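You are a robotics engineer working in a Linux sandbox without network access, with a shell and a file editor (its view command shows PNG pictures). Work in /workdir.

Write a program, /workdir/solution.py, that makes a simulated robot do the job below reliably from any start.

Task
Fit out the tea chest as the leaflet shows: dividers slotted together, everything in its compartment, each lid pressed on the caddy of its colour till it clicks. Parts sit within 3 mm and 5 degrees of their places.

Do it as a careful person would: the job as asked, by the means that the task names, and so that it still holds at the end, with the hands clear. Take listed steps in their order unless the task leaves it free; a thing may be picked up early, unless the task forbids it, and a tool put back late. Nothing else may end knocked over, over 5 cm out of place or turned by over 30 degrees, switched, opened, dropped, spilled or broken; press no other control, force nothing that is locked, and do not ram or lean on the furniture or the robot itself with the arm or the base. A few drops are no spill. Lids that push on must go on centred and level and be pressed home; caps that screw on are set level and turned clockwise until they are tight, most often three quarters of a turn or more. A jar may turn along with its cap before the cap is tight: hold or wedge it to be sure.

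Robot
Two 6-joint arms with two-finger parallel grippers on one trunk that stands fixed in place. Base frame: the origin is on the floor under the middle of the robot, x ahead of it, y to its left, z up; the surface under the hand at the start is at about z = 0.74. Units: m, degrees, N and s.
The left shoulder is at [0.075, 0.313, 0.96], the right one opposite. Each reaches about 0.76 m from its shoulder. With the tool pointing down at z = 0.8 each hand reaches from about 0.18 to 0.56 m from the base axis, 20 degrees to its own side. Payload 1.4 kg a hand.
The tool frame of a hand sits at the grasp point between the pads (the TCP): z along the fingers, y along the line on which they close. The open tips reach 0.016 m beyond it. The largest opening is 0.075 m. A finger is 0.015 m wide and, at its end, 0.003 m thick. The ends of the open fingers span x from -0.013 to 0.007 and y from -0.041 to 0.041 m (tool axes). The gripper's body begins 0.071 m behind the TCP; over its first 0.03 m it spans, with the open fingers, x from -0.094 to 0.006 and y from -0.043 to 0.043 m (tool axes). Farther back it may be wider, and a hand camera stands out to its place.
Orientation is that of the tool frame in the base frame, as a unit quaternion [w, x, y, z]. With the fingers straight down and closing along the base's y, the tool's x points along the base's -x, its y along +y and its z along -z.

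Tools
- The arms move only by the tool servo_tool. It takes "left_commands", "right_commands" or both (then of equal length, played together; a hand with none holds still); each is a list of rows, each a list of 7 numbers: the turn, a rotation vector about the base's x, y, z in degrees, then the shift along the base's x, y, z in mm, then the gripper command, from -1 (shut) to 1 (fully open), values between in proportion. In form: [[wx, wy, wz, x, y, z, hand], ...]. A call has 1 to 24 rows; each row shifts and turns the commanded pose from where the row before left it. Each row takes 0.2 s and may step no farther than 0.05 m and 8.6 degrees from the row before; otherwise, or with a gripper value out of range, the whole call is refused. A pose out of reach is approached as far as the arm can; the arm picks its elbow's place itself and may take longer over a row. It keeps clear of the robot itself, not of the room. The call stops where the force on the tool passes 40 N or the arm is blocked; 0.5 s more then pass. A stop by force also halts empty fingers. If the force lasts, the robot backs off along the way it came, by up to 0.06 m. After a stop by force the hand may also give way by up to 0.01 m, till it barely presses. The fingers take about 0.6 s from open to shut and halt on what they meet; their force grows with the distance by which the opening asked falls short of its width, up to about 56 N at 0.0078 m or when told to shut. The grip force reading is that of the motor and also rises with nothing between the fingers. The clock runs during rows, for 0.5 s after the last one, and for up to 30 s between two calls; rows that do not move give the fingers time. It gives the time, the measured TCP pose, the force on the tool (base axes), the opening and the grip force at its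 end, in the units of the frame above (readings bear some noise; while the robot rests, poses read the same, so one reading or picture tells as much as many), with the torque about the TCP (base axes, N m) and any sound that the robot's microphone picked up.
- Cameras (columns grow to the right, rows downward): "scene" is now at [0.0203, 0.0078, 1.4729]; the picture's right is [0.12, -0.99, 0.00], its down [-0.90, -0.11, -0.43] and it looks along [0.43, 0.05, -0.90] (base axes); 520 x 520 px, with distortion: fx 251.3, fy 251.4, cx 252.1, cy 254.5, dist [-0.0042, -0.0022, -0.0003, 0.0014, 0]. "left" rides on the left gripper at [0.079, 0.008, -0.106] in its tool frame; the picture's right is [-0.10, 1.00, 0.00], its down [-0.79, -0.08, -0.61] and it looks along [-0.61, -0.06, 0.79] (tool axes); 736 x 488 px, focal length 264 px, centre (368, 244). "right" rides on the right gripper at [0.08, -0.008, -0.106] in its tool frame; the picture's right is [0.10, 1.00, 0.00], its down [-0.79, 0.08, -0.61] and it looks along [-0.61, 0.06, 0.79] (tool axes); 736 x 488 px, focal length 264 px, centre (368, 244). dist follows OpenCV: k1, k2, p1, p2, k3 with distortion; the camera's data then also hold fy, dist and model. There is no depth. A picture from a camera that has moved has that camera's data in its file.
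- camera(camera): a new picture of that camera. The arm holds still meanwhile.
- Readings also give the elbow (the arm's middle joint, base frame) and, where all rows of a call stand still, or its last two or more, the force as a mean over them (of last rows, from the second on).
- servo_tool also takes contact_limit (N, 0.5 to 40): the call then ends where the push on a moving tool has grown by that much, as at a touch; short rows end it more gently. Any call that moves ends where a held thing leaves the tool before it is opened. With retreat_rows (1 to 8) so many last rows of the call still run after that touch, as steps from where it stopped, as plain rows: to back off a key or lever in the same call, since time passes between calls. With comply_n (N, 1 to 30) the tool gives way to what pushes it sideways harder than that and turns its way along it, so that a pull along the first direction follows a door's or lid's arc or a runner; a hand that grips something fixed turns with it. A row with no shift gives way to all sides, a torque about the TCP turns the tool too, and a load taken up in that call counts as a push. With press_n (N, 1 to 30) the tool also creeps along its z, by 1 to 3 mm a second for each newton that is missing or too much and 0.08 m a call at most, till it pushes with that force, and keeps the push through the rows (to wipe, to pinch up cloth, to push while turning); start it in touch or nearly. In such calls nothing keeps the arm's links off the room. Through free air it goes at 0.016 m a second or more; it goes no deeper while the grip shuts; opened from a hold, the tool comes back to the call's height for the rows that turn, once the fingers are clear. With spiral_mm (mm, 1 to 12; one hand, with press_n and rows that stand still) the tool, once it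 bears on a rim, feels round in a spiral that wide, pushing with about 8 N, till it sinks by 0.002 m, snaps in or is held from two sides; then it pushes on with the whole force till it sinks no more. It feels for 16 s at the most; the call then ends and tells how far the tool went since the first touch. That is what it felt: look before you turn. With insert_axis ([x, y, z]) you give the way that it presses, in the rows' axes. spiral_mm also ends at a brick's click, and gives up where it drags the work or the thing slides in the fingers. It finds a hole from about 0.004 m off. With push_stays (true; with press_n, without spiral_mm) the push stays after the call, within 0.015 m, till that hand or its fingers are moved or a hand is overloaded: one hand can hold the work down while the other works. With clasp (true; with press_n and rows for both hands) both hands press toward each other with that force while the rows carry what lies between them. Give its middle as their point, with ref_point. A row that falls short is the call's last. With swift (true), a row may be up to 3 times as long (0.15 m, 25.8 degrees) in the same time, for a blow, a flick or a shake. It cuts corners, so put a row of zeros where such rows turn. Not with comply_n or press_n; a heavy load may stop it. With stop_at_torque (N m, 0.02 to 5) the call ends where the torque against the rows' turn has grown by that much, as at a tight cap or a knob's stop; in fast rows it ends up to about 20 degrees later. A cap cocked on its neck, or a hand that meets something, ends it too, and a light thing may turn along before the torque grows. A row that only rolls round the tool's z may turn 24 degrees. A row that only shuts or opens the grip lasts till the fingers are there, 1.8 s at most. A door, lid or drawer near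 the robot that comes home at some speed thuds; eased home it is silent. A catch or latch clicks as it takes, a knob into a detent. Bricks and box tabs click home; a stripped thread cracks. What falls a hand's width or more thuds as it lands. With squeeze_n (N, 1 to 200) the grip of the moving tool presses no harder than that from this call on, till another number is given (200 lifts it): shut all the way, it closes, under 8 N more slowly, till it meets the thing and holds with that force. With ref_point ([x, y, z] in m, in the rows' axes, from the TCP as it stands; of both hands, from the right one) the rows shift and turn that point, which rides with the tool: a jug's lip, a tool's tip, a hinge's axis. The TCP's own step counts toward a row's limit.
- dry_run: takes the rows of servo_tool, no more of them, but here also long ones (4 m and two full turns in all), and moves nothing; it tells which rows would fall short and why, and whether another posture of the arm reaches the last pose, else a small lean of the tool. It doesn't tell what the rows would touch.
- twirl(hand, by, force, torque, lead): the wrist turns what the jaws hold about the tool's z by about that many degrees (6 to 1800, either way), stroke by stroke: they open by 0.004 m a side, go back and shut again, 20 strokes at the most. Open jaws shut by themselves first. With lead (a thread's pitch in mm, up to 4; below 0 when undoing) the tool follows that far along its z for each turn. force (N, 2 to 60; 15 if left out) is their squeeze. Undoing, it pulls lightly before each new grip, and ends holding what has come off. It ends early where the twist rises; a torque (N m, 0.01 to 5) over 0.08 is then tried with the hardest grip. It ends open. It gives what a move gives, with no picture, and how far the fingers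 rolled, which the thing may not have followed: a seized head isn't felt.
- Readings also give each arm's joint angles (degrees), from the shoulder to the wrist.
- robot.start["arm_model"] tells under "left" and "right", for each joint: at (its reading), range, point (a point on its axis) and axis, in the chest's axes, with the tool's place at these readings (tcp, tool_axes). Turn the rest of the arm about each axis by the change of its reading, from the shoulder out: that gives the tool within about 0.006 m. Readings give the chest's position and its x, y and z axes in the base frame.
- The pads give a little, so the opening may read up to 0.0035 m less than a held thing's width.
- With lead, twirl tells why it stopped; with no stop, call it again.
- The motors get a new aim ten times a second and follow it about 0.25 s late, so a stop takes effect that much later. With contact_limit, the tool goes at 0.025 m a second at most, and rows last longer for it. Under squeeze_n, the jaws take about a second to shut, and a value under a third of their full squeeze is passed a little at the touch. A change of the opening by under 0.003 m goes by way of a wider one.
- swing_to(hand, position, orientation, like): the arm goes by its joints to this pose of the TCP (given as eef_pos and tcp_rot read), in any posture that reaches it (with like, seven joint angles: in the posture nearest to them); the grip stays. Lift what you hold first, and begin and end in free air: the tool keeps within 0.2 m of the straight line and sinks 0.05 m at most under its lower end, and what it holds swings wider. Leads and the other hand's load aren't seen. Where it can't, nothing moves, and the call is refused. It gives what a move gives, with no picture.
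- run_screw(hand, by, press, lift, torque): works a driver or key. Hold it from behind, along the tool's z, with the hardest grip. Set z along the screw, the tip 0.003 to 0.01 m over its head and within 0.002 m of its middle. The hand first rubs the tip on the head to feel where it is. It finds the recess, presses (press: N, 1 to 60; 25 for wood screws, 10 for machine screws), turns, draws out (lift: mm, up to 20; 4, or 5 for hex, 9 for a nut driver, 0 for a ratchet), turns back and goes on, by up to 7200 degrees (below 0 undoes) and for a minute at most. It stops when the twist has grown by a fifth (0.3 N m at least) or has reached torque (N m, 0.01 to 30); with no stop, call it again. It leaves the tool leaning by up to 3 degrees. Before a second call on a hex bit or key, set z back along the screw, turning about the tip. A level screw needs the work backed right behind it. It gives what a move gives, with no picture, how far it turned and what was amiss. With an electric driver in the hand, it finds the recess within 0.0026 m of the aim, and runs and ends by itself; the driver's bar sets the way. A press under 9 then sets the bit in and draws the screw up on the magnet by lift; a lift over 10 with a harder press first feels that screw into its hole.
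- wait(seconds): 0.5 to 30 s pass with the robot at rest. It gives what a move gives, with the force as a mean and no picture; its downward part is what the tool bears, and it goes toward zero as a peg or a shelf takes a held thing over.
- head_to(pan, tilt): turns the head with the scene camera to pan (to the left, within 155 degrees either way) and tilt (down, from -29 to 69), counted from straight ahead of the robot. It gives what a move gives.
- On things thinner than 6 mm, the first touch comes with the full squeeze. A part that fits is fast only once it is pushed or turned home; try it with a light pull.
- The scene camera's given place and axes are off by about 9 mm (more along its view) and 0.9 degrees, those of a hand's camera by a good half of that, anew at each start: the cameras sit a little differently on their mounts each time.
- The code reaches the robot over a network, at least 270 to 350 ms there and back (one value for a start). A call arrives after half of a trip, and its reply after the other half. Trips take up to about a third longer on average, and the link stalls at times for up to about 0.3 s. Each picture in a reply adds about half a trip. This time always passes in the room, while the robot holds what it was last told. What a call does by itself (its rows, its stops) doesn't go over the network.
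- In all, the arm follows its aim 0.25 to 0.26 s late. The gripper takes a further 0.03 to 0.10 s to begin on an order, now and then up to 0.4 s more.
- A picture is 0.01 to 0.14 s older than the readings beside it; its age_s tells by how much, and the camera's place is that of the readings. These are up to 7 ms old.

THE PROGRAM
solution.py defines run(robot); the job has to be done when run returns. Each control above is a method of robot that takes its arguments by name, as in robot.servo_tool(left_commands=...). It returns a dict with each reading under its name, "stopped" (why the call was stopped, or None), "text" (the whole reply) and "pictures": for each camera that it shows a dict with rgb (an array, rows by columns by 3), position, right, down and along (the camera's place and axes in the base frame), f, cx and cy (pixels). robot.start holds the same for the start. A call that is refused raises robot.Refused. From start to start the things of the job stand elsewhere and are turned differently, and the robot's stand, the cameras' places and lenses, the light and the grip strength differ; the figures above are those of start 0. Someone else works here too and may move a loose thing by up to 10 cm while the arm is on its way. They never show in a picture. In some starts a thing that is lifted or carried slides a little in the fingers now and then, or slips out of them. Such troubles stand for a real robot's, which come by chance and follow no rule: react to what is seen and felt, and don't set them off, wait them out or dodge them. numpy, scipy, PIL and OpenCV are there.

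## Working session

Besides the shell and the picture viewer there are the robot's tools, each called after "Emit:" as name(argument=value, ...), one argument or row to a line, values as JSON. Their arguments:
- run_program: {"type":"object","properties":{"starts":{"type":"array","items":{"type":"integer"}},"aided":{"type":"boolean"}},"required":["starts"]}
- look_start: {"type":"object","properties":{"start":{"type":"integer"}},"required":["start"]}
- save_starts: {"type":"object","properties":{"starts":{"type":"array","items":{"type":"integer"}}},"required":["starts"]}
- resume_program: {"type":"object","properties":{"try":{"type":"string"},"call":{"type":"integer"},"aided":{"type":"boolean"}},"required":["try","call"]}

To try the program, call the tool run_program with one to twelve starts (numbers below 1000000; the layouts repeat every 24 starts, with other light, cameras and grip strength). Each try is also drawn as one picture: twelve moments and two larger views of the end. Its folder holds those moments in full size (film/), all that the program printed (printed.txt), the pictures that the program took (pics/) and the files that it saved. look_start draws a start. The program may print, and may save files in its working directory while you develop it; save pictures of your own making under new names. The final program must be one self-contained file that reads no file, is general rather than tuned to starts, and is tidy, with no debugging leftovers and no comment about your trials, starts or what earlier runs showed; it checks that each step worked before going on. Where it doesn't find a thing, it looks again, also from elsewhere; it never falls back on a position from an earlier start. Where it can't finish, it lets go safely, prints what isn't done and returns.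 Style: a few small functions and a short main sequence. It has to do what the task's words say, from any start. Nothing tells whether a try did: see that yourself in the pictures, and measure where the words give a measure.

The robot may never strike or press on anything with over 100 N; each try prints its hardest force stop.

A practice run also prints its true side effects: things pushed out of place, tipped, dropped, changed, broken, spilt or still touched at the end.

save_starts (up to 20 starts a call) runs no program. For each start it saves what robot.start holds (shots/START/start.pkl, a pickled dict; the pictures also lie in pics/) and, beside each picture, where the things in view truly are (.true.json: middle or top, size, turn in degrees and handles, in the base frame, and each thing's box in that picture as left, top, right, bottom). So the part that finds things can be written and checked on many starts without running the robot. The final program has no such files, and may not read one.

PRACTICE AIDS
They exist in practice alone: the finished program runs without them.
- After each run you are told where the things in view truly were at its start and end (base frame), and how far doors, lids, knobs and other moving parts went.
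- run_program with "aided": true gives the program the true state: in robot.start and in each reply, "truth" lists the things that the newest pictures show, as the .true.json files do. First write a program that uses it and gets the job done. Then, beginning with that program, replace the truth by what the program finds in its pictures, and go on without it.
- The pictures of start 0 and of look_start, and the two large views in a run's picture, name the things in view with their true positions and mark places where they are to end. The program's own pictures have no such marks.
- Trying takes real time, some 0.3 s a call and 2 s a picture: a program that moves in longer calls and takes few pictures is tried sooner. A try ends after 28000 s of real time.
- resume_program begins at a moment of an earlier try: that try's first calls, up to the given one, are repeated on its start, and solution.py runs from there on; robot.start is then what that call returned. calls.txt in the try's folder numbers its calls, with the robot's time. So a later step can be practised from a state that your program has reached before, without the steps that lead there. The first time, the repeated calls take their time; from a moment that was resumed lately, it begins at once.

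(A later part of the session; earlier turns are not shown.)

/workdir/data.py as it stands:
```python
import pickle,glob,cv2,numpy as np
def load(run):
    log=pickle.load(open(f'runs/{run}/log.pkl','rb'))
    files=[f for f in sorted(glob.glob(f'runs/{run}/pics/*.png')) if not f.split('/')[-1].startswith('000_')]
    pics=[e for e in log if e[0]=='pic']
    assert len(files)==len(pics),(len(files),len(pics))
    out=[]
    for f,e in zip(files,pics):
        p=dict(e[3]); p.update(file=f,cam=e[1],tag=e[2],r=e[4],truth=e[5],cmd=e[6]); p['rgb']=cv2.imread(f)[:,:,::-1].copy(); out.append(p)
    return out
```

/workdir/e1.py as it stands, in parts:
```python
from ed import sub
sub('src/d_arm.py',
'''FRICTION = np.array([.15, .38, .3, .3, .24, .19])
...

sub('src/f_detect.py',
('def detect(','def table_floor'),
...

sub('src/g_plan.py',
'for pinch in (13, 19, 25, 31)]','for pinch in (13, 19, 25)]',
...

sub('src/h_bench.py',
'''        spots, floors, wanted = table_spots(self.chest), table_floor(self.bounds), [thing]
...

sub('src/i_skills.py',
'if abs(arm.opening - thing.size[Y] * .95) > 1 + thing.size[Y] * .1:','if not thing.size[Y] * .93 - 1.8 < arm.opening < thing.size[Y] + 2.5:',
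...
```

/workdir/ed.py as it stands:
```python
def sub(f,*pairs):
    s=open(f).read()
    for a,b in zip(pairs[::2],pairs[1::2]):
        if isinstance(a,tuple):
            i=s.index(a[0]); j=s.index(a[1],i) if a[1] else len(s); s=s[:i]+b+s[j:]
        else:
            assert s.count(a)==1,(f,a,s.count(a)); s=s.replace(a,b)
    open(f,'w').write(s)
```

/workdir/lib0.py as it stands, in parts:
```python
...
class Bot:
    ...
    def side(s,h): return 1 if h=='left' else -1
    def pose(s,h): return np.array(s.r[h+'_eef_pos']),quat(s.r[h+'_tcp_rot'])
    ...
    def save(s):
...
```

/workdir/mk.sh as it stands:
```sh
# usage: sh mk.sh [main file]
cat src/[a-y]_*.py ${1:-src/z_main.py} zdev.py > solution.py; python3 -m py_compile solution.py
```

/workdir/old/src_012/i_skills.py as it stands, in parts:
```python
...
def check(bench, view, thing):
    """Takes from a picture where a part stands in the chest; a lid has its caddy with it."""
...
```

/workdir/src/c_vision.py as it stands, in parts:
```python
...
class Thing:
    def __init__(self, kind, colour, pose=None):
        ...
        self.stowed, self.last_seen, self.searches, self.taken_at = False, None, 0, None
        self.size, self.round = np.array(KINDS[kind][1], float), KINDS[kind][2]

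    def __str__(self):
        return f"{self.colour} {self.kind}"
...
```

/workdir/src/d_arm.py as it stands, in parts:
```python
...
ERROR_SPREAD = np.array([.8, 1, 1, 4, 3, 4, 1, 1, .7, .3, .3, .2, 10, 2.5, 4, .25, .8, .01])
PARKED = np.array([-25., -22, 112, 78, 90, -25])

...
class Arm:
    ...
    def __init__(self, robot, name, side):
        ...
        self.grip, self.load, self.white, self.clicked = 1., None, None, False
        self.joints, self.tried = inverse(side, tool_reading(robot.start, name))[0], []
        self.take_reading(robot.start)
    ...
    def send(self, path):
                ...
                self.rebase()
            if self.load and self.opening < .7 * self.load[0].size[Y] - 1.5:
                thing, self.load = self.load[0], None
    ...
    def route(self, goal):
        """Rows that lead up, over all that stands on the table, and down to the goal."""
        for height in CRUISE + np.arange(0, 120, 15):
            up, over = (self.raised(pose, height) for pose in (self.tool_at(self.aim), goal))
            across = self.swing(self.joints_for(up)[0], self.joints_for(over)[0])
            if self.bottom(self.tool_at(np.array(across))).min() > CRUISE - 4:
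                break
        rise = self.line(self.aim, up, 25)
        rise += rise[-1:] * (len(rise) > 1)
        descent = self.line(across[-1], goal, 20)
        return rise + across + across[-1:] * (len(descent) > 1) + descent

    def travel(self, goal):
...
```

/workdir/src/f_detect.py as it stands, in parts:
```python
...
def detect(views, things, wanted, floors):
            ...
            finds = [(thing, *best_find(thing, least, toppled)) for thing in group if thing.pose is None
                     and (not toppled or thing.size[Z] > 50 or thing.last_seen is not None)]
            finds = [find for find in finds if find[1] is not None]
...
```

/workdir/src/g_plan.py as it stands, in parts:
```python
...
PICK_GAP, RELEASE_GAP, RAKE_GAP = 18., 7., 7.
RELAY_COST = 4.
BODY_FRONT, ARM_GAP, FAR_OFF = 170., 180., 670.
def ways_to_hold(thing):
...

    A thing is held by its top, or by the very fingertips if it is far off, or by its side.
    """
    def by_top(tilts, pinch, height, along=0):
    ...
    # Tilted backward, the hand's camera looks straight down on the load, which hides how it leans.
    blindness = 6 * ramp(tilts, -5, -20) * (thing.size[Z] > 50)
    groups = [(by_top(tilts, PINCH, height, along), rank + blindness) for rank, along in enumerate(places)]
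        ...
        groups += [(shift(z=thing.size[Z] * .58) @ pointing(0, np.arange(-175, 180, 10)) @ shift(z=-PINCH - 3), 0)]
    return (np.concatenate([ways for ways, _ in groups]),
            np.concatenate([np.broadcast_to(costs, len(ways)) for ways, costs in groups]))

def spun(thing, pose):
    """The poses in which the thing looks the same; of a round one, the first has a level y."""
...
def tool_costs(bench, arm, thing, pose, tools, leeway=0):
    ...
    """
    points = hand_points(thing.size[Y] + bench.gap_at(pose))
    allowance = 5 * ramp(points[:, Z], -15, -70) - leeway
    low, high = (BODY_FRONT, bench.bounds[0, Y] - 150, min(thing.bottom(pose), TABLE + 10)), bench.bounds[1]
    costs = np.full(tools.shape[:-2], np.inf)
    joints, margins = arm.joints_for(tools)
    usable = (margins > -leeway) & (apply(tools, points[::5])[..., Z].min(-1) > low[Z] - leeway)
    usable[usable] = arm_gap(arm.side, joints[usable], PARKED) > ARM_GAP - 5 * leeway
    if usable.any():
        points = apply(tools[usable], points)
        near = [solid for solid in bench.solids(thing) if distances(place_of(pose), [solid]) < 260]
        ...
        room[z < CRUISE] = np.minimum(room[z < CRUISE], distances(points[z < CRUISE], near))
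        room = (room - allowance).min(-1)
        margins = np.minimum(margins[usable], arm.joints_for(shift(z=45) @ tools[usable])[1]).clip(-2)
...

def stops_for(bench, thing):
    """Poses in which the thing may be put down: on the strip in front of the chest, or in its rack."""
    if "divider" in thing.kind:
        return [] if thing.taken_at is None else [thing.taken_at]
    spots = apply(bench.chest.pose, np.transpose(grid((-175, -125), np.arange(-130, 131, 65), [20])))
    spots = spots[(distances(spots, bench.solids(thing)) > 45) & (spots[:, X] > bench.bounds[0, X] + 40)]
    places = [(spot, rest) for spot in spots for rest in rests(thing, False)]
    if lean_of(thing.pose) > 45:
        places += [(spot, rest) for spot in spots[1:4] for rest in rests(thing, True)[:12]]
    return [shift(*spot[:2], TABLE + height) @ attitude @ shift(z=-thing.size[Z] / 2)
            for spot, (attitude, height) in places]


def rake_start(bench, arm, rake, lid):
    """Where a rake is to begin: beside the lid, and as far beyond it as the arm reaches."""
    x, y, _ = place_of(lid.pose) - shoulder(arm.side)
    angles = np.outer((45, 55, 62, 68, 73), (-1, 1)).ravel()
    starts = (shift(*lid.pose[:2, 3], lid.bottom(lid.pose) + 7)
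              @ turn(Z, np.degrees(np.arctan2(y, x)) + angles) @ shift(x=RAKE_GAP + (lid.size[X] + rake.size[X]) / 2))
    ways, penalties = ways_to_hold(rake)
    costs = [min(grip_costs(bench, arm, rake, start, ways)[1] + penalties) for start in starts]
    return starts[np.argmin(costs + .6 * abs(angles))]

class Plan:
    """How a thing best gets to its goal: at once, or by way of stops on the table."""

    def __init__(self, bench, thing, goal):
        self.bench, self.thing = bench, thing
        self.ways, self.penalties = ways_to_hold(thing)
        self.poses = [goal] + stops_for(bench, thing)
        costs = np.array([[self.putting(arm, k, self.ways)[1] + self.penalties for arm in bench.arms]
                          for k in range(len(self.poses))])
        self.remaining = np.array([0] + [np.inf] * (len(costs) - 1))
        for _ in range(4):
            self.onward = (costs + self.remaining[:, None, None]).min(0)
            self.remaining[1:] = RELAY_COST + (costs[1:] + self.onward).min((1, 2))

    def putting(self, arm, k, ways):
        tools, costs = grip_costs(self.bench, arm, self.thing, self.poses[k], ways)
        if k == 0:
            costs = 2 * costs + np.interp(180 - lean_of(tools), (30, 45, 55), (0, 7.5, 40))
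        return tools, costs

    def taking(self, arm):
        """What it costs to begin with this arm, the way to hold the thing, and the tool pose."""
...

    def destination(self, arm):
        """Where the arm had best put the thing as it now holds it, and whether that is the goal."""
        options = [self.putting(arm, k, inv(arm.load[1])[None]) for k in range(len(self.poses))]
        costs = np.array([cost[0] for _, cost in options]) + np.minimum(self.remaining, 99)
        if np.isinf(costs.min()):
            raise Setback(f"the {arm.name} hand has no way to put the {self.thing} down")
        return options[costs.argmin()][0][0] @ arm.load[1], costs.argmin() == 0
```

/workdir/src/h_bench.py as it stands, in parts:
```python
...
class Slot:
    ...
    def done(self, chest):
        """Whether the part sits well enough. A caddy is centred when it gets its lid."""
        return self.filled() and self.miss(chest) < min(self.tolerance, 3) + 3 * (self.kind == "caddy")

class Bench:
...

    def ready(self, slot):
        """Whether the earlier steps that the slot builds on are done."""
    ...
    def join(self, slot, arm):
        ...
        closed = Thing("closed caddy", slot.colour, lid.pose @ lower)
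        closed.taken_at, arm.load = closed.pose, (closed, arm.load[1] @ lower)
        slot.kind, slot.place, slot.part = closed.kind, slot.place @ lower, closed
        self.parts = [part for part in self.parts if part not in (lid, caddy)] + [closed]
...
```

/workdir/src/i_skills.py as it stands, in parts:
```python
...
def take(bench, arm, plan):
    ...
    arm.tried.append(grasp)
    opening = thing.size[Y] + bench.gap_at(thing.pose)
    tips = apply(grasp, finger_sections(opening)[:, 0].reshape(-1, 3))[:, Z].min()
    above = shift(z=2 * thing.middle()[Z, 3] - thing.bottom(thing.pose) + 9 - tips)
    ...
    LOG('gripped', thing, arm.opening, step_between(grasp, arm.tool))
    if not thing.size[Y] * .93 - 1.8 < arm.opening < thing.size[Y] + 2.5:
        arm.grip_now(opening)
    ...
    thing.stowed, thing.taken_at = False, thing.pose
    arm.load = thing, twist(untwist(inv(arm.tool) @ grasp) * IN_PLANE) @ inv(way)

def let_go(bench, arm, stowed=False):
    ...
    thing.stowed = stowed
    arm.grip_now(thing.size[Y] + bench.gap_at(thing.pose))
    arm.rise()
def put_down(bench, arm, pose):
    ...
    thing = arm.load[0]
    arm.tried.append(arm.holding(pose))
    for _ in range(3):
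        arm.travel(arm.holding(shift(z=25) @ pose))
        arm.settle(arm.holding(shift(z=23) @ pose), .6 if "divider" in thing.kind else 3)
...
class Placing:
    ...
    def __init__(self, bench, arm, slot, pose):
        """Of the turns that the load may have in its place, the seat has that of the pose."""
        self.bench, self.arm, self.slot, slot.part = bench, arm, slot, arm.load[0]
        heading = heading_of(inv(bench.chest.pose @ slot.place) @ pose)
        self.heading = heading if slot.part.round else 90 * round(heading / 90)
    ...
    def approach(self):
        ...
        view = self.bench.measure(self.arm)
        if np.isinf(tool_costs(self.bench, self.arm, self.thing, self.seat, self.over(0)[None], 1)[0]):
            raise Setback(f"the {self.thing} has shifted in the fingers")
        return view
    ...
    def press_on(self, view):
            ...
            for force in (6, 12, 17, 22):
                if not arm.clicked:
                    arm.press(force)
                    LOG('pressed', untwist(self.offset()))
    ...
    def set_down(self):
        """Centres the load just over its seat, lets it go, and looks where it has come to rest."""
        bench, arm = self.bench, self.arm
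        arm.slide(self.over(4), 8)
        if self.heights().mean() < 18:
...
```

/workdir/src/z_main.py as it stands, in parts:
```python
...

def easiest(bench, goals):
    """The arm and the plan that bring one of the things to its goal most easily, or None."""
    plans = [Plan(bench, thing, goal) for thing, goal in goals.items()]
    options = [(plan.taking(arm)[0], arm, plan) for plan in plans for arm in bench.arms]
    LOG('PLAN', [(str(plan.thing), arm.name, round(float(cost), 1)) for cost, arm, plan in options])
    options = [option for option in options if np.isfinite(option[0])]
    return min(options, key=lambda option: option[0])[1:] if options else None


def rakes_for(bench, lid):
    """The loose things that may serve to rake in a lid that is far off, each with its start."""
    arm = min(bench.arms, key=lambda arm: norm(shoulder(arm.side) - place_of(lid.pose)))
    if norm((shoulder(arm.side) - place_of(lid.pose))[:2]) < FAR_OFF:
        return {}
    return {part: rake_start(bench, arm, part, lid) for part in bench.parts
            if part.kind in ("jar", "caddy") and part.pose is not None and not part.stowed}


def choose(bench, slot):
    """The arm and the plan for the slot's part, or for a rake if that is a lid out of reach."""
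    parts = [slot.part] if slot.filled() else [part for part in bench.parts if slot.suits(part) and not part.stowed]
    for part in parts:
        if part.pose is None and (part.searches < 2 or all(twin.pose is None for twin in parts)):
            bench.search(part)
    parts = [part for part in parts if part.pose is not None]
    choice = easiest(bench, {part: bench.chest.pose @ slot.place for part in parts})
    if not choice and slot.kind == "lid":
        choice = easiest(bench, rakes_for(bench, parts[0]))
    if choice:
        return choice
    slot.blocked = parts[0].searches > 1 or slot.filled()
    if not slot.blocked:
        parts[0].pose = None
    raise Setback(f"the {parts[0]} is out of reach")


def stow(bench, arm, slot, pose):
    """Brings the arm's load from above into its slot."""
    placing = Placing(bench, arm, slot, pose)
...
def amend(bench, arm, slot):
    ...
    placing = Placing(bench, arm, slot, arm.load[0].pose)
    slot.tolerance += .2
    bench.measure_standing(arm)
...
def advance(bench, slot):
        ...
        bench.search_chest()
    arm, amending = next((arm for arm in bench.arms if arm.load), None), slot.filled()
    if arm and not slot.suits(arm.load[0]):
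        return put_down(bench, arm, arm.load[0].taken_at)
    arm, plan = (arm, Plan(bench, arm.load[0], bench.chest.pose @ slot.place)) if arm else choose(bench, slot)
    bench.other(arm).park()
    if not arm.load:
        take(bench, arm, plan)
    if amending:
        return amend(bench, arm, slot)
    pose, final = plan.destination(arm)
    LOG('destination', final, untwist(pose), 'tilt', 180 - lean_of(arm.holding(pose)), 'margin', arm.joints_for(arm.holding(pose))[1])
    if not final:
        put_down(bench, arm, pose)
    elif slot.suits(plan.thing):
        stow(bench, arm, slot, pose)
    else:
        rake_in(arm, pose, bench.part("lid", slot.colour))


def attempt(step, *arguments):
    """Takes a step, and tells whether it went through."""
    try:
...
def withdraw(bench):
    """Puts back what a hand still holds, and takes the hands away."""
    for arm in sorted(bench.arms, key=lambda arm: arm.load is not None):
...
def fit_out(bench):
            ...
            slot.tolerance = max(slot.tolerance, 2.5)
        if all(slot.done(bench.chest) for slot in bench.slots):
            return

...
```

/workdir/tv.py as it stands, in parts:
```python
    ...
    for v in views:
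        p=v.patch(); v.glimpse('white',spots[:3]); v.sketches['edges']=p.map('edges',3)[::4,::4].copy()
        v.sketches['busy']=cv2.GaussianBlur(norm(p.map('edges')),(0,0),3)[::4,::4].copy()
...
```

```bash
cd /workdir; cat > fr.py <<'E'
from dev import *
R=[]
for run in sorted(glob.glob('runs/021*')+glob.glob('runs/019*')):
    f=open(run+'/log.pkl','rb'); cmd={}; prev={}
    while True:
        try: n,kw,r=pickle.load(f)
        except Exception: break
        for h,s in(('left',1),('right',-1)):
            if n=='start': cmd[h]=tool_reading(r,h); prev[h]=inverse(s,cmd[h])[0]
            if h+'_commands' not in kw: continue
            qs=[inverse(s,cmd[h])[0]]
            for row in kw[h+'_commands']:
                cmd[h]=stepped(cmd[h],np.r_[row[3:6],row[:3]]); qs.append(inverse(s,cmd[h])[0])
            q=inverse(s,tool_reading(r,h))[0]
            if r['stopped']: cmd[h]=tool_reading(r,h)
            else: R.append((int(run.split('start')[1]),s,len(qs)-1,*q,*(qs[-1]-q),*(q-prev[h]),*(qs[-1]-qs[max(0,len(qs)-4)])))
            prev[h]=q
R=np.array(R); np.save('/tmp/fr.npy',R)
E
timeout 500 python3 fr.py; cat > fr2.py <<'E'
import numpy as np
np.set_printoptions(precision=2,suppress=True,linewidth=170)
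R=np.load('/tmp/fr.npy'); q,e,mv,last=R[:,3:9],R[:,9:15],R[:,15:21],R[:,21:27]
for j in (0,1,2,3):
  print('joint',j)
  for lo,hi in((-40,0),(0,20),(20,35),(35,45),(45,55),(55,65),(65,90)):
    m=(q[:,1]>=lo)&(q[:,1]<hi); o=[]
    for nm,k in (('nudge',R[:,2]==1),('move',R[:,2]>2)):
      for sg in(1,-1):
        mm=m&k&(mv[:,j]*sg>.08)&(last[:,j]*sg>.05)
        o.append('%s%+d n%4d %5.2f sd%.2f'%(nm,sg,mm.sum(),np.median(e[mm,j]) if mm.any() else 0,e[mm,j].std() if mm.any() else 0))
    print(lo,*o,sep=' | ')
E
python3 fr2.py
```

```text
joint 0
-40 | nudge+1 n   0  0.00 sd0.00 | nudge-1 n   1  0.61 sd0.00 | move+1 n  55  0.00 sd0.39 | move-1 n 776 -0.15 sd0.55
0 | nudge+1 n  12  0.03 sd0.20 | nudge-1 n  10 -0.05 sd0.25 | move+1 n 264  0.11 sd0.34 | move-1 n 211 -0.11 sd0.35
20 | nudge+1 n 101  0.10 sd0.23 | nudge-1 n 125 -0.04 sd0.22 | move+1 n 630  0.12 sd0.27 | move-1 n 412 -0.09 sd0.26
35 | nudge+1 n  94  0.09 sd0.29 | nudge-1 n 155 -0.01 sd0.34 | move+1 n 599  0.09 sd0.26 | move-1 n 432 -0.08 sd0.24
45 | nudge+1 n 347  0.09 sd0.24 | nudge-1 n 353 -0.03 sd0.22 | move+1 n 549  0.09 sd0.26 | move-1 n 447 -0.07 sd0.23
55 | nudge+1 n 512  0.06 sd0.20 | nudge-1 n 465 -0.02 sd0.19 | move+1 n 433  0.10 sd0.18 | move-1 n 376 -0.10 sd0.18
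65 | nudge+1 n  61  0.06 sd0.19 | nudge-1 n  65 -0.03 sd0.18 | move+1 n  88  0.11 sd0.19 | move-1 n  90 -0.13 sd0.20
joint 1
-40 | nudge+1 n   0  0.00 sd0.00 | nudge-1 n   1 -0.92 sd0.00 | move+1 n  35  0.38 sd0.71 | move-1 n 800 -0.18 sd0.51
0 | nudge+1 n  23  0.35 sd0.67 | nudge-1 n   2  0.23 sd0.18 | move+1 n 273  0.38 sd0.62 | move-1 n 236 -0.39 sd0.44
20 | nudge+1 n 103  0.21 sd0.85 | nudge-1 n  54 -0.31 sd0.96 | move+1 n 812  0.36 sd0.64 | move-1 n 449 -0.42 sd0.56
35 | nudge+1 n 138  0.33 sd0.89 | nudge-1 n  50 -0.23 sd0.76 | move+1 n 893  0.36 sd0.68 | move-1 n 342 -0.43 sd0.65
45 | nudge+1 n 277  0.30 sd0.78 | nudge-1 n 271 -0.30 sd0.76 | move+1 n1093  0.38 sd1.13 | move-1 n 344 -0.43 sd0.74
55 | nudge+1 n 444  0.24 sd0.78 | nudge-1 n 520 -0.38 sd0.68 | move+1 n1047  0.48 sd1.58 | move-1 n 306 -0.35 sd0.85
65 | nudge+1 n  55  0.25 sd0.81 | nudge-1 n  50 -0.10 sd2.15 | move+1 n 224  0.41 sd1.36 | move-1 n  17 -0.37 sd1.76
joint 2
-40 | nudge+1 n   0  0.00 sd0.00 | nudge-1 n   1  0.27 sd0.00 | move+1 n 758  0.14 sd0.71 | move-1 n  70 -0.29 sd0.55
0 | nudge+1 n  10 -0.24 sd0.48 | nudge-1 n  14 -0.30 sd0.48 | move+1 n 407  0.11 sd0.63 | move-1 n 108 -0.38 sd0.59
20 | nudge+1 n  99  0.10 sd0.54 | nudge-1 n 114 -0.34 sd0.38 | move+1 n 797  0.08 sd0.75 | move-1 n 487 -0.27 sd1.01
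35 | nudge+1 n 115 -0.11 sd0.92 | nudge-1 n 138 -0.48 sd0.99 | move+1 n 633 -0.02 sd1.03 | move-1 n 611 -0.30 sd1.32
45 | nudge+1 n 421 -0.13 sd0.98 | nudge-1 n 384 -0.38 sd0.98 | move+1 n 752 -0.01 sd1.11 | move-1 n 721 -0.44 sd1.52
55 | nudge+1 n 679 -0.05 sd0.92 | nudge-1 n 601 -0.37 sd1.03 | move+1 n 821  0.11 sd1.26 | move-1 n 597 -0.37 sd1.32
65 | nudge+1 n  56  0.06 sd3.68 | nudge-1 n  83 -0.26 sd4.09 | move+1 n 123  0.12 sd2.19 | move-1 n  98 -0.62 sd2.66
joint 3
-40 | nudge+1 n   1  0.30 sd0.00 | nudge-1 n   0  0.00 sd0.00 | move+1 n 746  0.23 sd0.40 | move-1 n  83 -0.26 sd0.44
0 | nudge+1 n   5 -0.06 sd0.20 | nudge-1 n  26 -0.25 sd1.00 | move+1 n  88  0.28 sd0.51 | move-1 n 429 -0.20 sd0.64
20 | nudge+1 n  74  0.11 sd0.41 | nudge-1 n 158 -0.47 sd0.85 | move+1 n 287  0.21 sd0.61 | move-1 n1000 -0.32 sd0.63
35 | nudge+1 n  92 -0.13 sd0.92 | nudge-1 n 167 -0.38 sd1.09 | move+1 n 387  0.17 sd0.96 | move-1 n 833 -0.28 sd0.77
45 | nudge+1 n 317  0.12 sd0.77 | nudge-1 n 462 -0.23 sd0.80 | move+1 n 540  0.30 sd0.92 | move-1 n 847 -0.25 sd0.75
55 | nudge+1 n 524  0.03 sd0.81 | nudge-1 n 692 -0.20 sd0.78 | move+1 n 453  0.27 sd0.92 | move-1 n 861 -0.25 sd0.79
65 | nudge+1 n  83  0.11 sd2.51 | nudge-1 n  55 -0.21 sd4.21 | move+1 n  36  0.64 sd2.51 | move-1 n 203 -0.11 sd1.92
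```

```bash
cd /workdir; cat > sl2.py <<'E'
import re,glob,numpy as np
for f in sorted(glob.glob('runs/0*/out.txt')):
    t=open(f).read()
    for m in re.finditer(r'\[(\d+) p\d+ t\d+\] SETBACK the ([a-z ]+) has slipped out',t):
        rest=t[m.end():]; end=re.search(r'\] (DONE|FAILED) ',rest); seg=rest[:end.start()] if end else rest
        s=re.search(r'search [a-z ]+(\[.*?\]|None)',seg); took=list(re.finditer(r'take .* at (\[.*\])',t[:m.start()]))[-1][1]
        ch=re.findall(r'error right.*(\[[^\[]*\])',t)
        v=lambda s:np.array(s[1:-1].split(),float).round().astype(int).tolist()
        print(f[5:-8],m[1],m[2],'chest',v(ch[0])[:2] if ch else '','from',v(took)[:2],'to',v(s[1])[:5] if s and s[1]!='None' else None,end and end[1],[x[-22:] for x in re.findall('SETBACK (.*)',seg)][:3])
E
python3 sl2.py
```

```text
012_start1 166 red caddy chest [503, -69] from [378, 65] to [365, 75, 738, 0, 0] DONE []
013_start1 1031 amber jar chest [503, -69] from [647, 443] to None DONE []
013_start1 1159 white jar chest [503, -69] from [485, 432] to None DONE []
013_start30 225 green caddy chest [562, -112] from [711, -479] to [717, -481, 742, -3, 10] DONE []
013_start30 781 amber jar chest [562, -112] from [462, 373] to None DONE []
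013_start30 861 white jar chest [562, -112] from [704, 292] to None DONE []
013_start31 911 amber jar chest [497, -116] from [323, 18] to None DONE []
013_start31 990 white jar chest [497, -116] from [369, -176] to [721, 326, 737, 0, 0] DONE ['te jar has slipped out']
013_start31 1000 white jar chest [497, -116] from [724, 346] to [721, 326, 737, 0, 0] DONE []
013_start31 1131 amber jar chest [497, -116] from [320, -216] to [304, -197, 755, -16, 124] DONE []
014_start30 229 green caddy chest [562, -112] from [438, 17] to [569, 181, 772, 89, -25] DONE []
014_start30 542 pink carton chest [562, -112] from [386, -49] to [384, -48, 739, 0, 0] DONE ['carton has slipped out']
014_start30 560 pink carton chest [562, -112] from [386, -47] to [399, -52, 740, 0, 0] DONE []
014_start31 396 red caddy chest [497, -116] from [324, -48] to [276, -58, 739, 1, 0] DONE []
014_start31 1090 white jar chest [497, -116] from [323, -119] to [312, -99, 740, 0, 0] DONE []
014_start52 323 blue caddy chest [508, -69] from [383, -8] to [382, -12, 747, 43, 39] DONE []
014_start52 653 pink carton chest [508, -69] from [526, 297] to [522, 295, 746, 0, 0] DONE []
014_start52 697 amber jar chest [508, -69] from [635, 248] to [613, 245, 746, 0, 0] DONE []
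019_start36 290 yellow caddy chest [526, -74] from [581, -567] to [580, -526, 772, 16, 126] DONE ['olds the right hand up', 'olds the right hand up']
019_start36 610 pink carton chest [526, -74] from [436, 410] to [436, 404, 740, 0, 0] DONE []
019_start49 258 yellow caddy chest [503, -69] from [506, -469] to [516, -445, 773, 24, 118] FAILED [' caddy has slipped out', ' caddy is out of reach', 'et at the yellow caddy']
019_start49 276 yellow caddy chest [503, -69] from [520, -440] to [548, -455, 773, 36, 119] FAILED [' caddy is out of reach', 'et at the yellow caddy', ' caddy is out of reach']
019_start74 642 amber jar chest [506, -113] from [333, 17] to None DONE [' jar is not to be seen', 'er jar has slipped out', 'er jar has slipped out']
019_start74 698 amber jar chest [506, -113] from [383, -180] to [384, -181, 740, 0, 0] DONE ['er jar has slipped out']
019_start74 715 amber jar chest [506, -113] from [384, -179] to [398, -163, 739, 0, 0] DONE []
020_start52 77 white jar chest [508, -70] from [384, 61] to None None []
021_start54 842 amber jar chest [563, -113] from [395, -116] to [392, -106, 738, 0, 0] DONE []
021_start70 299 yellow caddy chest [519, 131] from [398, 262] to [390, 238, 765, 92, -2] FAILED [' caddy is out of reach', ' caddy is out of reach']
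021_start73 216 green caddy chest [503, -68] from [535, -570] to [530, -528, 743, 11, 2] DONE [' caddy has slipped out', 'holds the left hand up']
021_start73 232 green caddy chest [503, -68] from [529, -530] to [622, -578, 765, 68, 69] DONE ['holds the left hand up']
021_start73 876 amber jar chest [503, -68] from [327, -101] to [330, -153, 738, 0, 0] DONE []
021_start87 320 blue caddy chest [499, -114] from [373, -242] to None FAILED ['addy is not to be seen', 'addy is not to be seen', 'addy is not to be seen']
021_start95 1013 white jar chest [519, -61] from [541, 283] to [495, 176, 745, 0, 0] DONE []
```

```bash
cd /workdir; cat > ts4.py <<'E'
import re,glob,sys,numpy as np
vec=lambda s:np.array(re.search(r'\[([^\]]*)\]',s)[1].split(),float)
R=[]
for f in sorted(glob.glob('runs/0*/out.txt')):
    if f[5:8]<'014': continue
    cur=None
    for l in open(f):
        if '] ' not in l: continue
        h,b=l.split('] ',1); b=b.strip()
        if b.startswith('on caddy'): cur=[f[5:-8],h,vec(b),[],False]; R.append(cur)
        if cur and b.startswith('pressed'): cur[3].append(vec(b)[2])
        if cur and b.startswith('press ') and b.endswith('True'): cur[4]=True
        if b.startswith(('release','SETBACK')): cur=None
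import collections
print(collections.Counter((len(r[3]),r[4]) for r in R))
for r in sorted(R,key=lambda r:r[2][2]):
    if len(r[3])>1 and (r[2][2]>6 or not r[4]): print(r[0],r[1],r[2][2],r[3],r[4])
a=np.array([(r[2][2],r[3][0]) for r in R if len(r[3])>1 and r[4]]); print(np.percentile(a,[0,10,50,90,100],axis=0))
E
python3 ts4.py
```

```text
Counter({(2, True): 97, (1, True): 37, (4, False): 7, (3, True): 4, (3, False): 2, (4, True): 1, (2, False): 1})
021_start80 [570 p156 t1015 3.7 [np.float64(0.96), np.float64(-1.32), np.float64(-4.19), np.float64(-6.38)] False
021_start80 [582 p158 t1038 3.91 [np.float64(1.02), np.float64(-1.22), np.float64(-3.0), np.float64(-6.38)] False
021_start80 [626 p164 t1116 5.62 [np.float64(-0.24), np.float64(-2.16), np.float64(-4.08), np.float64(-7.05)] False
021_start54 [476 p151 t859 6.29 [np.float64(-1.01), np.float64(-4.07)] True
014_start31 [586 p174 t969 6.47 [np.float64(-4.95), np.float64(-8.56)] True
014_start31 [653 p188 t1066 6.72 [np.float64(3.8), np.float64(-2.29), np.float64(-7.34), np.float64(-14.62)] True
021_start80 [612 p162 t1091 7.02 [np.float64(1.73), np.float64(-0.5), np.float64(-2.74), np.float64(-5.82)] False
014_start47 [477 p143 t795 7.25 [np.float64(-0.21), np.float64(-2.11)] True
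021_start80 [596 p160 t1063 7.29 [np.float64(0.7), np.float64(-1.34), np.float64(-3.53), np.float64(-6.69)] False
021_start80 [543 p152 t966 7.3 [np.float64(1.62), np.float64(-0.73), np.float64(-2.81), np.float64(-5.62)] False
019_start35 [517 p160 t957 7.53 [np.float64(-1.29), np.float64(-4.48)] True
014_start31 [710 p198 t1151 7.7 [np.float64(4.95), np.float64(1.35), np.float64(-7.21), np.float64(-13.34)] False
021_start80 [518 p145 t920 7.9 [np.float64(-2.35), np.float64(-5.44)] True
014_start50 [768 p227 t1375 8.03 [np.float64(5.63), np.float64(2.42), np.float64(-3.38)] True
021_start91 [442 p132 t770 9.79 [np.float64(6.13), np.float64(0.75)] False
021_start91 [425 p130 t743 10.65 [np.float64(6.18), np.float64(0.28), np.float64(-6.47)] False
019_start51 [476 p142 t905 11.19 [np.float64(9.3), np.float64(3.76), np.float64(-3.84)] False
[[-0.96  -4.95 ]
 [ 0.365 -3.145]
 [ 1.56  -1.71 ]
 [ 5.589 -0.77 ]
 [ 8.03   5.63 ]]
```

```bash
cd /workdir; cp -r src old/src_021; cat > /tmp/e.py <<'E'
from ed import sub
sub('src/c_vision.py',
'''        self.size, self.round = np.array(KINDS[kind][1], float), KINDS[kind][2]
''','''        self.size, self.round = np.array(KINDS[kind][1], float), KINDS[kind][2]
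        self.tall, self.grip_width = self.size[Z] > 50, self.size[Y]
''')
sub('src/f_detect.py','thing.size[Z] > 50','thing.tall')
sub('src/d_arm.py',
'''PARKED = np''','''# How far ahead of its seat a thing is aimed, for the way it settles when the fingers open.
ALLOWANCES = {"caddy": (-1., 0.), "closed caddy": (1.1, 0.), "carton": (.3, 0.), "jar": (.2, 0.)}
PARKED = np''',
'''        self.joints, self.tried = inverse''','''        self.grasp, self.goes, self.allowances = None, 0, dict(ALLOWANCES)
        self.joints, self.tried = inverse''',
'.7 * self.load[0].size[Y]','.7 * self.load[0].grip_width',
('''        """Rows that lead up, over all''','''        rise = self.line'''),
'''        """Rows that lead up, over all that stands on the table, and down to the goal.

        The arm strays more on a long swing, which therefore goes higher.
        """
        lowest = CRUISE + 18 * ramp(norm((place_of(goal) - place_of(self.tool))[:2]), 40, 280)
        for height in lowest + np.arange(0, 120, 10):
            up, over = (self.raised(pose, height) for pose in (self.tool_at(self.aim), goal))
            across = self.swing(self.joints_for(up)[0], self.joints_for(over)[0])
            if self.bottom(self.tool_at(np.array(across))).min() > lowest - 4:
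                break
''')
sub('src/g_plan.py',
'RELAY_COST = 4.','RELEASE_HEIGHT = 3.\nRELAY_COST, RISKY = 9., 40.',
'''6 * ramp(tilts, -5, -20) * (thing.size[Z] > 50)''','''6 * ramp(tilts, -5, -20) * ("divider" not in thing.kind)''',
'''def spun(thing''','''def ways_by_the_ends(thing):
    """The same for a thing that lies where the fingers have no room beside it."""
    ways = (shift(z=thing.size[Z] / 2) @ turn(X, np.array([90, -90])) @ shift(z=thing.size[Y] / 2 - 3)
            @ pointing(0, 0))
    return ways, np.zeros(2)


def spun(thing''',
'hand_points(thing.size[Y] + bench','hand_points(thing.grip_width + bench',
('def stops_for','def rake_start'),'''def stops_for(bench, thing):
    """Poses in which the thing may be put down: on the strip in front of the chest, or in its rack."""
    if "divider" in thing.kind:
        return [] if thing.taken_at is None else [thing.taken_at]
    spots = apply(bench.chest.pose, np.transpose(grid((-125, -175), (0, -65, 65, -130, 130), [20])))
    spots = spots[(distances(spots, bench.solids(thing)) > 45) & (spots[:, X] > bench.bounds[0, X] + 40)]
    places = [(spot, rest) for spot in spots for rest in rests(thing, False)]
    if lean_of(thing.pose) > 45:
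        places += [(spot, rest) for spot in spots[::2] for rest in rests(thing, True)[:12]]
    return [shift(*spot[:2], TABLE + height) @ attitude @ shift(z=-thing.size[Z] / 2)
            for spot, (attitude, height) in places]


def hazard(bench, thing, pose):
    """What speaks against a stop, should the thing fall there: the table's edge, and things near by."""
    place = place_of(thing.middle(pose))
    near = distances(place, solids_of([part for part in bench.parts if not part.stowed], [thing]))
    return 2.5 * ramp(place[X] - bench.bounds[0, X], 110, 50) + 1.5 * ramp(near, 100, 45)


''',
('class Plan:',None),'''class Plan:
    """How a thing best gets to its goal: at once, or by way of stops on the table."""

    def __init__(self, bench, thing, goal, by_the_ends=False):
        self.bench, self.thing, thing.grip_width = bench, thing, thing.size[Z if by_the_ends else Y]
        self.ways, self.penalties = (ways_by_the_ends if by_the_ends else ways_to_hold)(thing)
        self.poses = [goal] + stops_for(bench, thing)
        self.hazards = np.array([hazard(bench, thing, pose) for pose in self.poses[1:]])
        costs = np.array([[self.putting(arm, k, self.ways)[1] + self.penalties for arm in bench.arms]
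                          for k in range(len(self.poses))])
        self.remaining = np.array([0] + [np.inf] * (len(costs) - 1))
        for _ in range(4):
            self.onward = (costs + self.remaining[:, None, None]).min(0)
            self.remaining[1:] = RELAY_COST + self.hazards + (costs[1:] + self.onward).min((1, 2))
''')
E
echo
```

```text
(no output)
```

```bash
cd /workdir; cat > /tmp/e.py <<'E'
from ed import sub
sub('src/c_vision.py',
'''        self.size, self.round = np.array(KINDS[kind][1], float), KINDS[kind][2]
''','''        self.size, self.round = np.array(KINDS[kind][1], float), KINDS[kind][2]
        self.tall = self.size[Z] > 50
''')
sub('src/f_detect.py','thing.size[Z] > 50','thing.tall')
sub('src/d_arm.py',
'''PARKED = np''','''# How far ahead of its seat a thing is aimed at first, for the way it settles as the fingers open.
ALLOWANCES = {"caddy": (-1., 0.), "closed caddy": (1.1, 0.), "carton": (.3, 0.), "jar": (.2, 0.)}
PARKED = np''',
'''        self.joints, self.tried = inverse''','''        self.grasp, self.goes_left, self.allowances = None, 0, dict(ALLOWANCES)
        self.joints, self.tried = inverse''',
('''        """Rows that lead up, over all''','''        rise = self.line'''),
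'''        """Rows that lead up, over all that stands on the table, and down to the goal.

        The arm strays more on a long swing, which therefore goes higher.
        """
        lowest = CRUISE + 18 * ramp(norm((place_of(goal) - place_of(self.tool))[:2]), 40, 280)
        for height in lowest + np.arange(0, 120, 10):
            up, over = (self.raised(pose, height) for pose in (self.tool_at(self.aim), goal))
            across = self.swing(self.joints_for(up)[0], self.joints_for(over)[0])
            if self.bottom(self.tool_at(np.array(across))).min() > lowest - 4:
                break
''')
sub('src/g_plan.py',
'RELAY_COST = 4.','RELEASE_HEIGHT = 3.\nRELAY_COST, RISKY_COST = 8., 40.',
'''    A thing is held by its top, or by the very fingertips if it is far off, or by its side.
''','''    A thing is held by its top, and by the very fingertips if it is far off.
    One that has toppled is held by its sides, or by its ends if there is no room beside it.
''',
'''6 * ramp(tilts, -5, -20) * (thing.size[Z] > 50)''','''6 * ramp(tilts, -5, -20) * ("divider" not in thing.kind)''',
'''    return (np.concatenate([ways for''','''    if thing.tall and lean_of(thing.pose) > 45:
        across = shift(z=thing.size[Z] / 2) @ turn(X, np.array([90, -90])) @ shift(z=thing.size[Y] / 2 + 2)
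        groups += [(across @ pointing(0, tilt), 8) for tilt in ([0] if thing.round else [0, 20, 40])]
    return (np.concatenate([ways for''',
'''def spun(thing''','''def pinched_axis(pose, tools):
    """Along which of its axes the fingers would close on a thing at the pose."""
    return np.where(abs(tools[..., :3, Y] @ pose[:3, Z]) > .7, Z, Y)


def spun(thing''',
'''    points = hand_points(thing.size[Y] + bench.gap_at(pose))
    allowance = 5 * ramp(points[:, Z], -15, -70) - leeway
''','''    hands = np.array([hand_points(width + bench.gap_at(pose)) for width in thing.size])
    clearance = 5 * ramp(hands[Y, :, Z], -15, -70) - leeway
''','(room - allowance)','(room - clearance)',
'points[::5])','hands[Y, ::5])',
'apply(tools[usable], points)','apply(tools[usable], hands[pinched_axis(pose, tools[usable])])',
'grid((-175, -125), np.arange(-130, 131, 65), [20])','grid((-135, -175), (0, -65, 65, -130, 130), [20])',
'spots[1:4]','spots[:3]',
'def rake_start','''def hazard(bench, thing, pose):
    """What speaks against a stop: the table's edge, and loose things near by."""
    place = place_of(thing.middle(pose))
    room = distances(place, solids_of([part for part in bench.parts if not part.stowed], [thing]))
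    return 2.5 * ramp(place[X] - bench.bounds[0, X], 100, 50) + 1.5 * ramp(room, 100, 45)


def rake_start''',
'''        self.remaining = np.array([0]''','''        relay_costs = RELAY_COST + np.array([hazard(bench, thing, pose) for pose in self.poses[1:]])
        self.remaining = np.array([0]''',
'RELAY_COST + (costs[1:]','relay_costs + (costs[1:]',
'''    def putting(self, arm, k, ways):
        tools, costs = grip_costs(self.bench, arm, self.thing, self.poses[k], ways)''',
'''    def putting(self, arm, k, ways, height=0):
        tools, costs = grip_costs(self.bench, arm, self.thing, shift(z=height) @ self.poses[k], ways)''',
'''        return tools, costs

    def taking''','''        return shift(z=-height) @ tools, costs

    def taking''',
('    def destination',None),'''    def destination(self, arm):
        """Where the arm had best put the thing as it now holds it, and whether that is the goal."""
        hold, height = arm.load[1], RELEASE_HEIGHT * self.thing.tall
        tools, costs = map(np.concatenate, zip(*(self.putting(arm, k, inv(hold)[None], height)
                                                 for k in range(len(self.poses)))))
        costs += np.minimum(self.remaining, 99)
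        if not arm.goes_left:
            costs[0] = np.inf
        if np.isinf(costs.min()):
            return arm.grasp @ hold, False
        return tools[costs.argmin()] @ hold, costs.argmin() == 0
''')
sub('src/i_skills.py',
'''    opening = thing.size[Y] + bench.gap_at(thing.pose)
''','''    width = thing.size[pinched_axis(thing.pose, grasp)]
    opening = width + bench.gap_at(thing.pose)
''',
'thing.size[Y] * .93 - 1.8 < arm.opening < thing.size[Y] + 2.5','width * .93 - 1.8 < arm.opening < width + 2.5',
'''    arm.load = thing, twist(untwist(inv(arm.tool)''','''    arm.grasp, arm.goes_left = arm.tool, 4 if "divider" in thing.kind else 2
    arm.load = thing, twist(untwist(inv(arm.tool)''',
'arm.grip_now(thing.size[Y] + bench','arm.grip_now(thing.size[pinched_axis(thing.pose, arm.tool)] + bench',
'''        if np.isinf(tool_costs(self.bench, self.arm, self.thing, self.seat, self.over(0)[None], 1)[0]):
''','''        lowest = self.over(RELEASE_HEIGHT * self.thing.tall)
        if np.isinf(tool_costs(self.bench, self.arm, self.thing, self.seat, lowest[None], 1)[0]):
''',
'''                if not arm.clicked:
                    arm.press(force)''','''                on_rim = force > 6 and self.heights().mean() > 4.5
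                if not (arm.clicked or on_rim):
                    arm.press(force)''',
('''        bench, arm = self.bench, self.arm
        arm.slide(self.over(4), 8)''',None),'''        bench, arm, aim = self.bench, self.arm, self.arm.allowances[self.thing.kind]
        arm.slide(self.at(shift(*aim, RELEASE_HEIGHT + 1)), 8)
        if self.heights().mean() < 18:
            with contextlib.suppress(Setback):
                bench.look_at_chest(arm)
                arm.settle(self.at(shift(*aim, RELEASE_HEIGHT)), .5)
        LOG('release', arm.load and untwist(self.offset()), aim)
        if not arm.load or self.heights().mean() > 8:
            raise Setback(f"the {self.thing} has not come down to its seat")
        let_go(bench, arm, stowed=True)
        released = self.offset()[:2, 3]
        self.thing.pose = self.seat @ shift(*released)
        if bench.check(bench.look_at_chest(arm), self.thing):
            arm.allowances[self.thing.kind] = np.clip(aim + .25 * (released - self.offset()[:2, 3] - aim), -2, 2)
        else:
            bench.review()
''')
E
python3 /tmp/e.py 2>&1 || PYTHONPATH=$PYTHONPATH:. python3 /tmp/e.py
```

```text
(no output)
```

```bash
cd /workdir; diff -rq src old/src_021; cat > /tmp/e.py <<'E'
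from ed import sub
sub('src/z_main.py',
('def easiest','def stow'),'''def easiest(bench, goals):
    """The cost, the arm and the plan that bring one of the things to its goal most easily."""
    plans = [Plan(bench, thing, goal) for thing, goal in goals.items()]
    options = [(plan.taking(arm)[0], arm, plan) for plan in plans for arm in bench.arms]
    LOG('PLAN', [(str(plan.thing), arm.name, round(float(cost), 1)) for cost, arm, plan in options])
    return min(options, key=lambda option: option[0], default=(np.inf, None, None))


def helpers(bench, thing):
    """What may be moved to get at a thing, and where to: rakes for a far lid, or else its neighbours."""
    loose = [part for part in bench.parts if part.pose is not None and not part.stowed and part is not thing]
    arm = min(bench.arms, key=lambda arm: norm(shoulder(arm.side) - place_of(thing.pose)))
    if thing.kind == "lid" and norm((shoulder(arm.side) - place_of(thing.pose))[:2]) > FAR_OFF:
        return {part: rake_start(bench, arm, part, thing) for part in loose if part.kind in ("jar", "caddy")}
    return {part: bench.seat_for(part) for part in loose
            if "divider" not in part.kind and distances(place_of(part.middle()), thing.solids()) < 80}


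def choose(bench, slot):
    """The arm and the plan for the slot's part, or for a helper if that is hard to get at."""
    parts = [slot.part] if slot.filled() else [part for part in bench.parts if slot.suits(part) and not part.stowed]
    for part in parts:
        if part.pose is None and part.searches < (5 if all(twin.pose is None for twin in parts) else 2):
            bench.search(part)
    parts = [part for part in parts if part.pose is not None]
    choices = [easiest(bench, {part: bench.seat_for(part, slot) for part in parts})]
    if parts and choices[0][0] > RISKY_COST and not slot.filled():
        choices.insert(0, easiest(bench, helpers(bench, parts[0])))
    for cost, arm, plan in choices:
        if np.isfinite(cost):
            return arm, plan
    slot.blocked = not parts or parts[0].searches > 1 or slot.filled()
    if not slot.blocked:
        parts[0].pose = None
    raise Setback(f"no {slot.colour} {slot.kind} is within reach")


''',
('''    arm, amending = next''','def attempt'),'''    arm, amending = next((arm for arm in bench.arms if arm.load), None), slot.filled()
    arm, plan = (arm, Plan(bench, arm.load[0], bench.seat_for(arm.load[0], slot))) if arm else choose(bench, slot)
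    bench.other(arm).park()
    if not arm.load:
        take(bench, arm, plan)
    if amending:
        return amend(bench, arm, slot)
    raking = not bench.over_chest(place_of(plan.poses[0]))
    pose, final = plan.destination(arm, arm.goes_left > 0 and (raking or slot.suits(plan.thing)))
    LOG('destination', final, untwist(pose), 'tilt', 180 - lean_of(arm.holding(pose)), 'margin', arm.joints_for(arm.holding(pose))[1])
    arm.goes_left -= 1
    arm.tried.append(arm.holding(pose))
    if not final:
        put_down(bench, arm, pose)
    elif raking:
        rake_in(arm, pose, bench.part("lid", slot.colour))
    else:
        stow(bench, arm, slot, pose)


''',
'''            put_down(bench, arm, arm.load[0].taken_at)
        arm.rise()''','''            pose, _ = Plan(bench, arm.load[0], bench.seat_for(arm.load[0])).destination(arm, False)
            put_down(bench, arm, pose)
        arm.rise()''',
'Puts back what','Puts down what',
'''    for _ in range(3):
        fill_all''','''    for _ in range(5):
        fill_all''',
'''        if all(slot.done(bench.chest) for slot in bench.slots):
''','''        if all(slot.done(bench.chest) or slot.blocked or not (slot.steps_left and bench.ready(slot))
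               for slot in bench.slots):
''')
sub('src/z_main.py','    arm.tried.append(arm.holding(pose))\n','')
sub('src/i_skills.py','    arm.tried.append(arm.holding(pose))\n','',
'''        self.bench, self.arm, self.slot, slot.part = bench, arm, slot, arm.load[0]
''','''        self.bench, self.arm, self.slot = bench, arm, slot
        bench.assign(slot, arm.load[0])
''')
sub('src/g_plan.py',
('    def destination',None),'''    def destination(self, arm, goal_allowed):
        """Where the arm had best put the thing as it now holds it, and whether that is the goal.

        If the hold suits no place, the hand goes back to where it took the thing.
        """
        hold, height = arm.load[1], RELEASE_HEIGHT * self.thing.tall
        tools, costs = map(np.concatenate, zip(*(self.putting(arm, k, inv(hold)[None], height)
                                                 for k in range(len(self.poses)))))
        costs += np.minimum(self.remaining, 99)
        costs[0] += 0 if goal_allowed else np.inf
        if np.isinf(costs.min()):
            return arm.grasp @ hold, False
        arm.tried.append(tools[costs.argmin()])
        return arm.tried[-1] @ hold, costs.argmin() == 0
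''')
sub('src/h_bench.py',
'min(self.tolerance, 3)','min(self.tolerance, 2.8)',
'''    def ready(self, slot):''','''    def seat_for(self, part, *preferred):
        """The pose in the chest that the part is bound for."""
        slots = [*preferred, *sorted(self.slots, key=Slot.filled)]
        return self.chest.pose @ next(slot.place for slot in slots if slot.suits(part))

    def assign(self, slot, part):
        for other in self.slots:
            if other.part is part:
                other.part = None
        slot.part = part

    def ready(self, slot):''',
'''        closed.taken_at, arm.load = closed.pose, (closed, arm.load[1] @ lower)
''','''        arm.load, arm.grasp, arm.goes_left = (closed, arm.load[1] @ lower), arm.tool, 2
''')
sub('src/z_main.py','slot.tolerance += .2','slot.tolerance += .1')
E
python3 /tmp/e.py; grep -n taken_at src/*; sh mk.sh; (timeout 500 python3 mock2.py 23 2 > /tmp/m1.txt 2>&1 &); timeout 500 python3 mock2.py 0 15; sleep 20; cat /tmp/m1.txt
```

```text
Files src/c_vision.py and old/src_021/c_vision.py differ
Files src/d_arm.py and old/src_021/d_arm.py differ
Files src/f_detect.py and old/src_021/f_detect.py differ
Files src/g_plan.py and old/src_021/g_plan.py differ
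Files src/i_skills.py and old/src_021/i_skills.py differ
src/c_vision.py:8:        self.stowed, self.last_seen, self.searches, self.taken_at = False, None, 0, None
src/g_plan.py:94:        return [] if thing.taken_at is None else [thing.taken_at]
src/i_skills.py:38:    thing.stowed, thing.taken_at = False, thing.pose
0 [514.  33.] wolo:l24(64@-3)>24(35) wosh:l24(34)>24(29) wosh:l14(46)>14(30) wosh:l9(54)>9(33) wosh:l9(56)>9(39) grca:r24(31)>24(66),l19(63)>19(47) yeca:r39(47)>39(38) reca:r29(44)>29(28) blca:r64(18)>64(31),r24(58)>24(32) puca:r19(53)>19(35) grcl:r0(51)>0(36),l14(54)>14(32) yecl:l29(51)>29(30) recl:r29(51)>29(24) blcl:r24(67)>24(31) pucl:r19(23)>19(34) pica:l14(42)>14(34) amja:l29(39)>29(41) whja:l29(55)>29(57) whja:l39(11)>39(62) amja:l54(23)>54(39),l14(47)>14(45) calls 278 pics 153 rows 2024 cpu 15
Setback: no purple lid is within reach.
15 [ 514. -117.] wolo:r24(30@-59)>24(37) wosh:r24(24)>24(66) wosh:r39(13)>39(54) wosh:l29(28)>29(17) wosh:l24(36)>24(41) grca:r24(36)>24(27) yeca:r24(37)>24(44) reca:r34(29)>34(71) blca:r14(35)>14(32) puca:r71(7)>71(27),r19(59)>19(43) grcl:r29(58)>29(42) yecl:r19(24)>19(27) recl:r19(62)>19(41) blcl:r14(58)>14(32) **puli: pica:l4(40)>4(36),r9(40)>9(35) amja:l4(40)>4(35),r14(49)>14(50) whja:l39(36)>39(19) whja:l24(36)>14(36),r44(35)>45(35),r5(36)>5(21) amja:l49(36)>49(47),l19(48)>19(42) calls 287 pics 150 rows 2207 cpu 21
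Setback: no yellow lid is within reach.
23 [514. -67.] wolo:l29(51@-60)>29(27) wosh:r39(13)>39(53) wosh:l34(23)>34(28) wosh:l24(35)>24(37) wosh:l14(47)>14(36) grca:r29(50)>29(22) yeca:r24(62)>24(26) reca:r24(26)>24(46) blca:r14(46)>14(29) puca:r29(22)>29(63) grcl:r53(6)>53(43),l24(53)>24(41) **yeli: recl:r19(55)>19(29) blcl:r14(27)>14(29) pucl:r14(56)>14(32) pica:l29(18)>29(28) amja:l29(37)>29(58),r4(46)>4(30) whja:l34(61)>34(34) whja:l19(56)>19(40) amja:l49(20)>49(50),l14(40)>14(38) calls 255 pics 144 rows 1880 cpu 14
2 [ 514. -117.] wolo:r24(30@-59)>24(37) wosh:r24(24)>24(66) wosh:r39(13)>39(54) wosh:l29(28)>29(17) wosh:l24(36)>24(41) grca:r71(3)>71(27),l29(57)>29(42) yeca:r19(59)>19(28) reca:r39(29)>39(70) blca:r19(27)>19(43) puca:r49(31)>49(40),r19(53)>19(43) grcl:r29(25)>29(43) yecl:r24(64)>24(44) recl:r19(59)>19(41) blcl:r14(49)>14(32) pucl:r14(60)>14(33) pica:l9(32)>9(44),r9(40)>9(35) amja:l9(40)>9(35),r4(39)>4(32) whja:l39(68)>39(19) whja:l29(38)>29(47) amja:l44(29)>44(67) calls 279 pics 153 rows 2105 cpu 14
```

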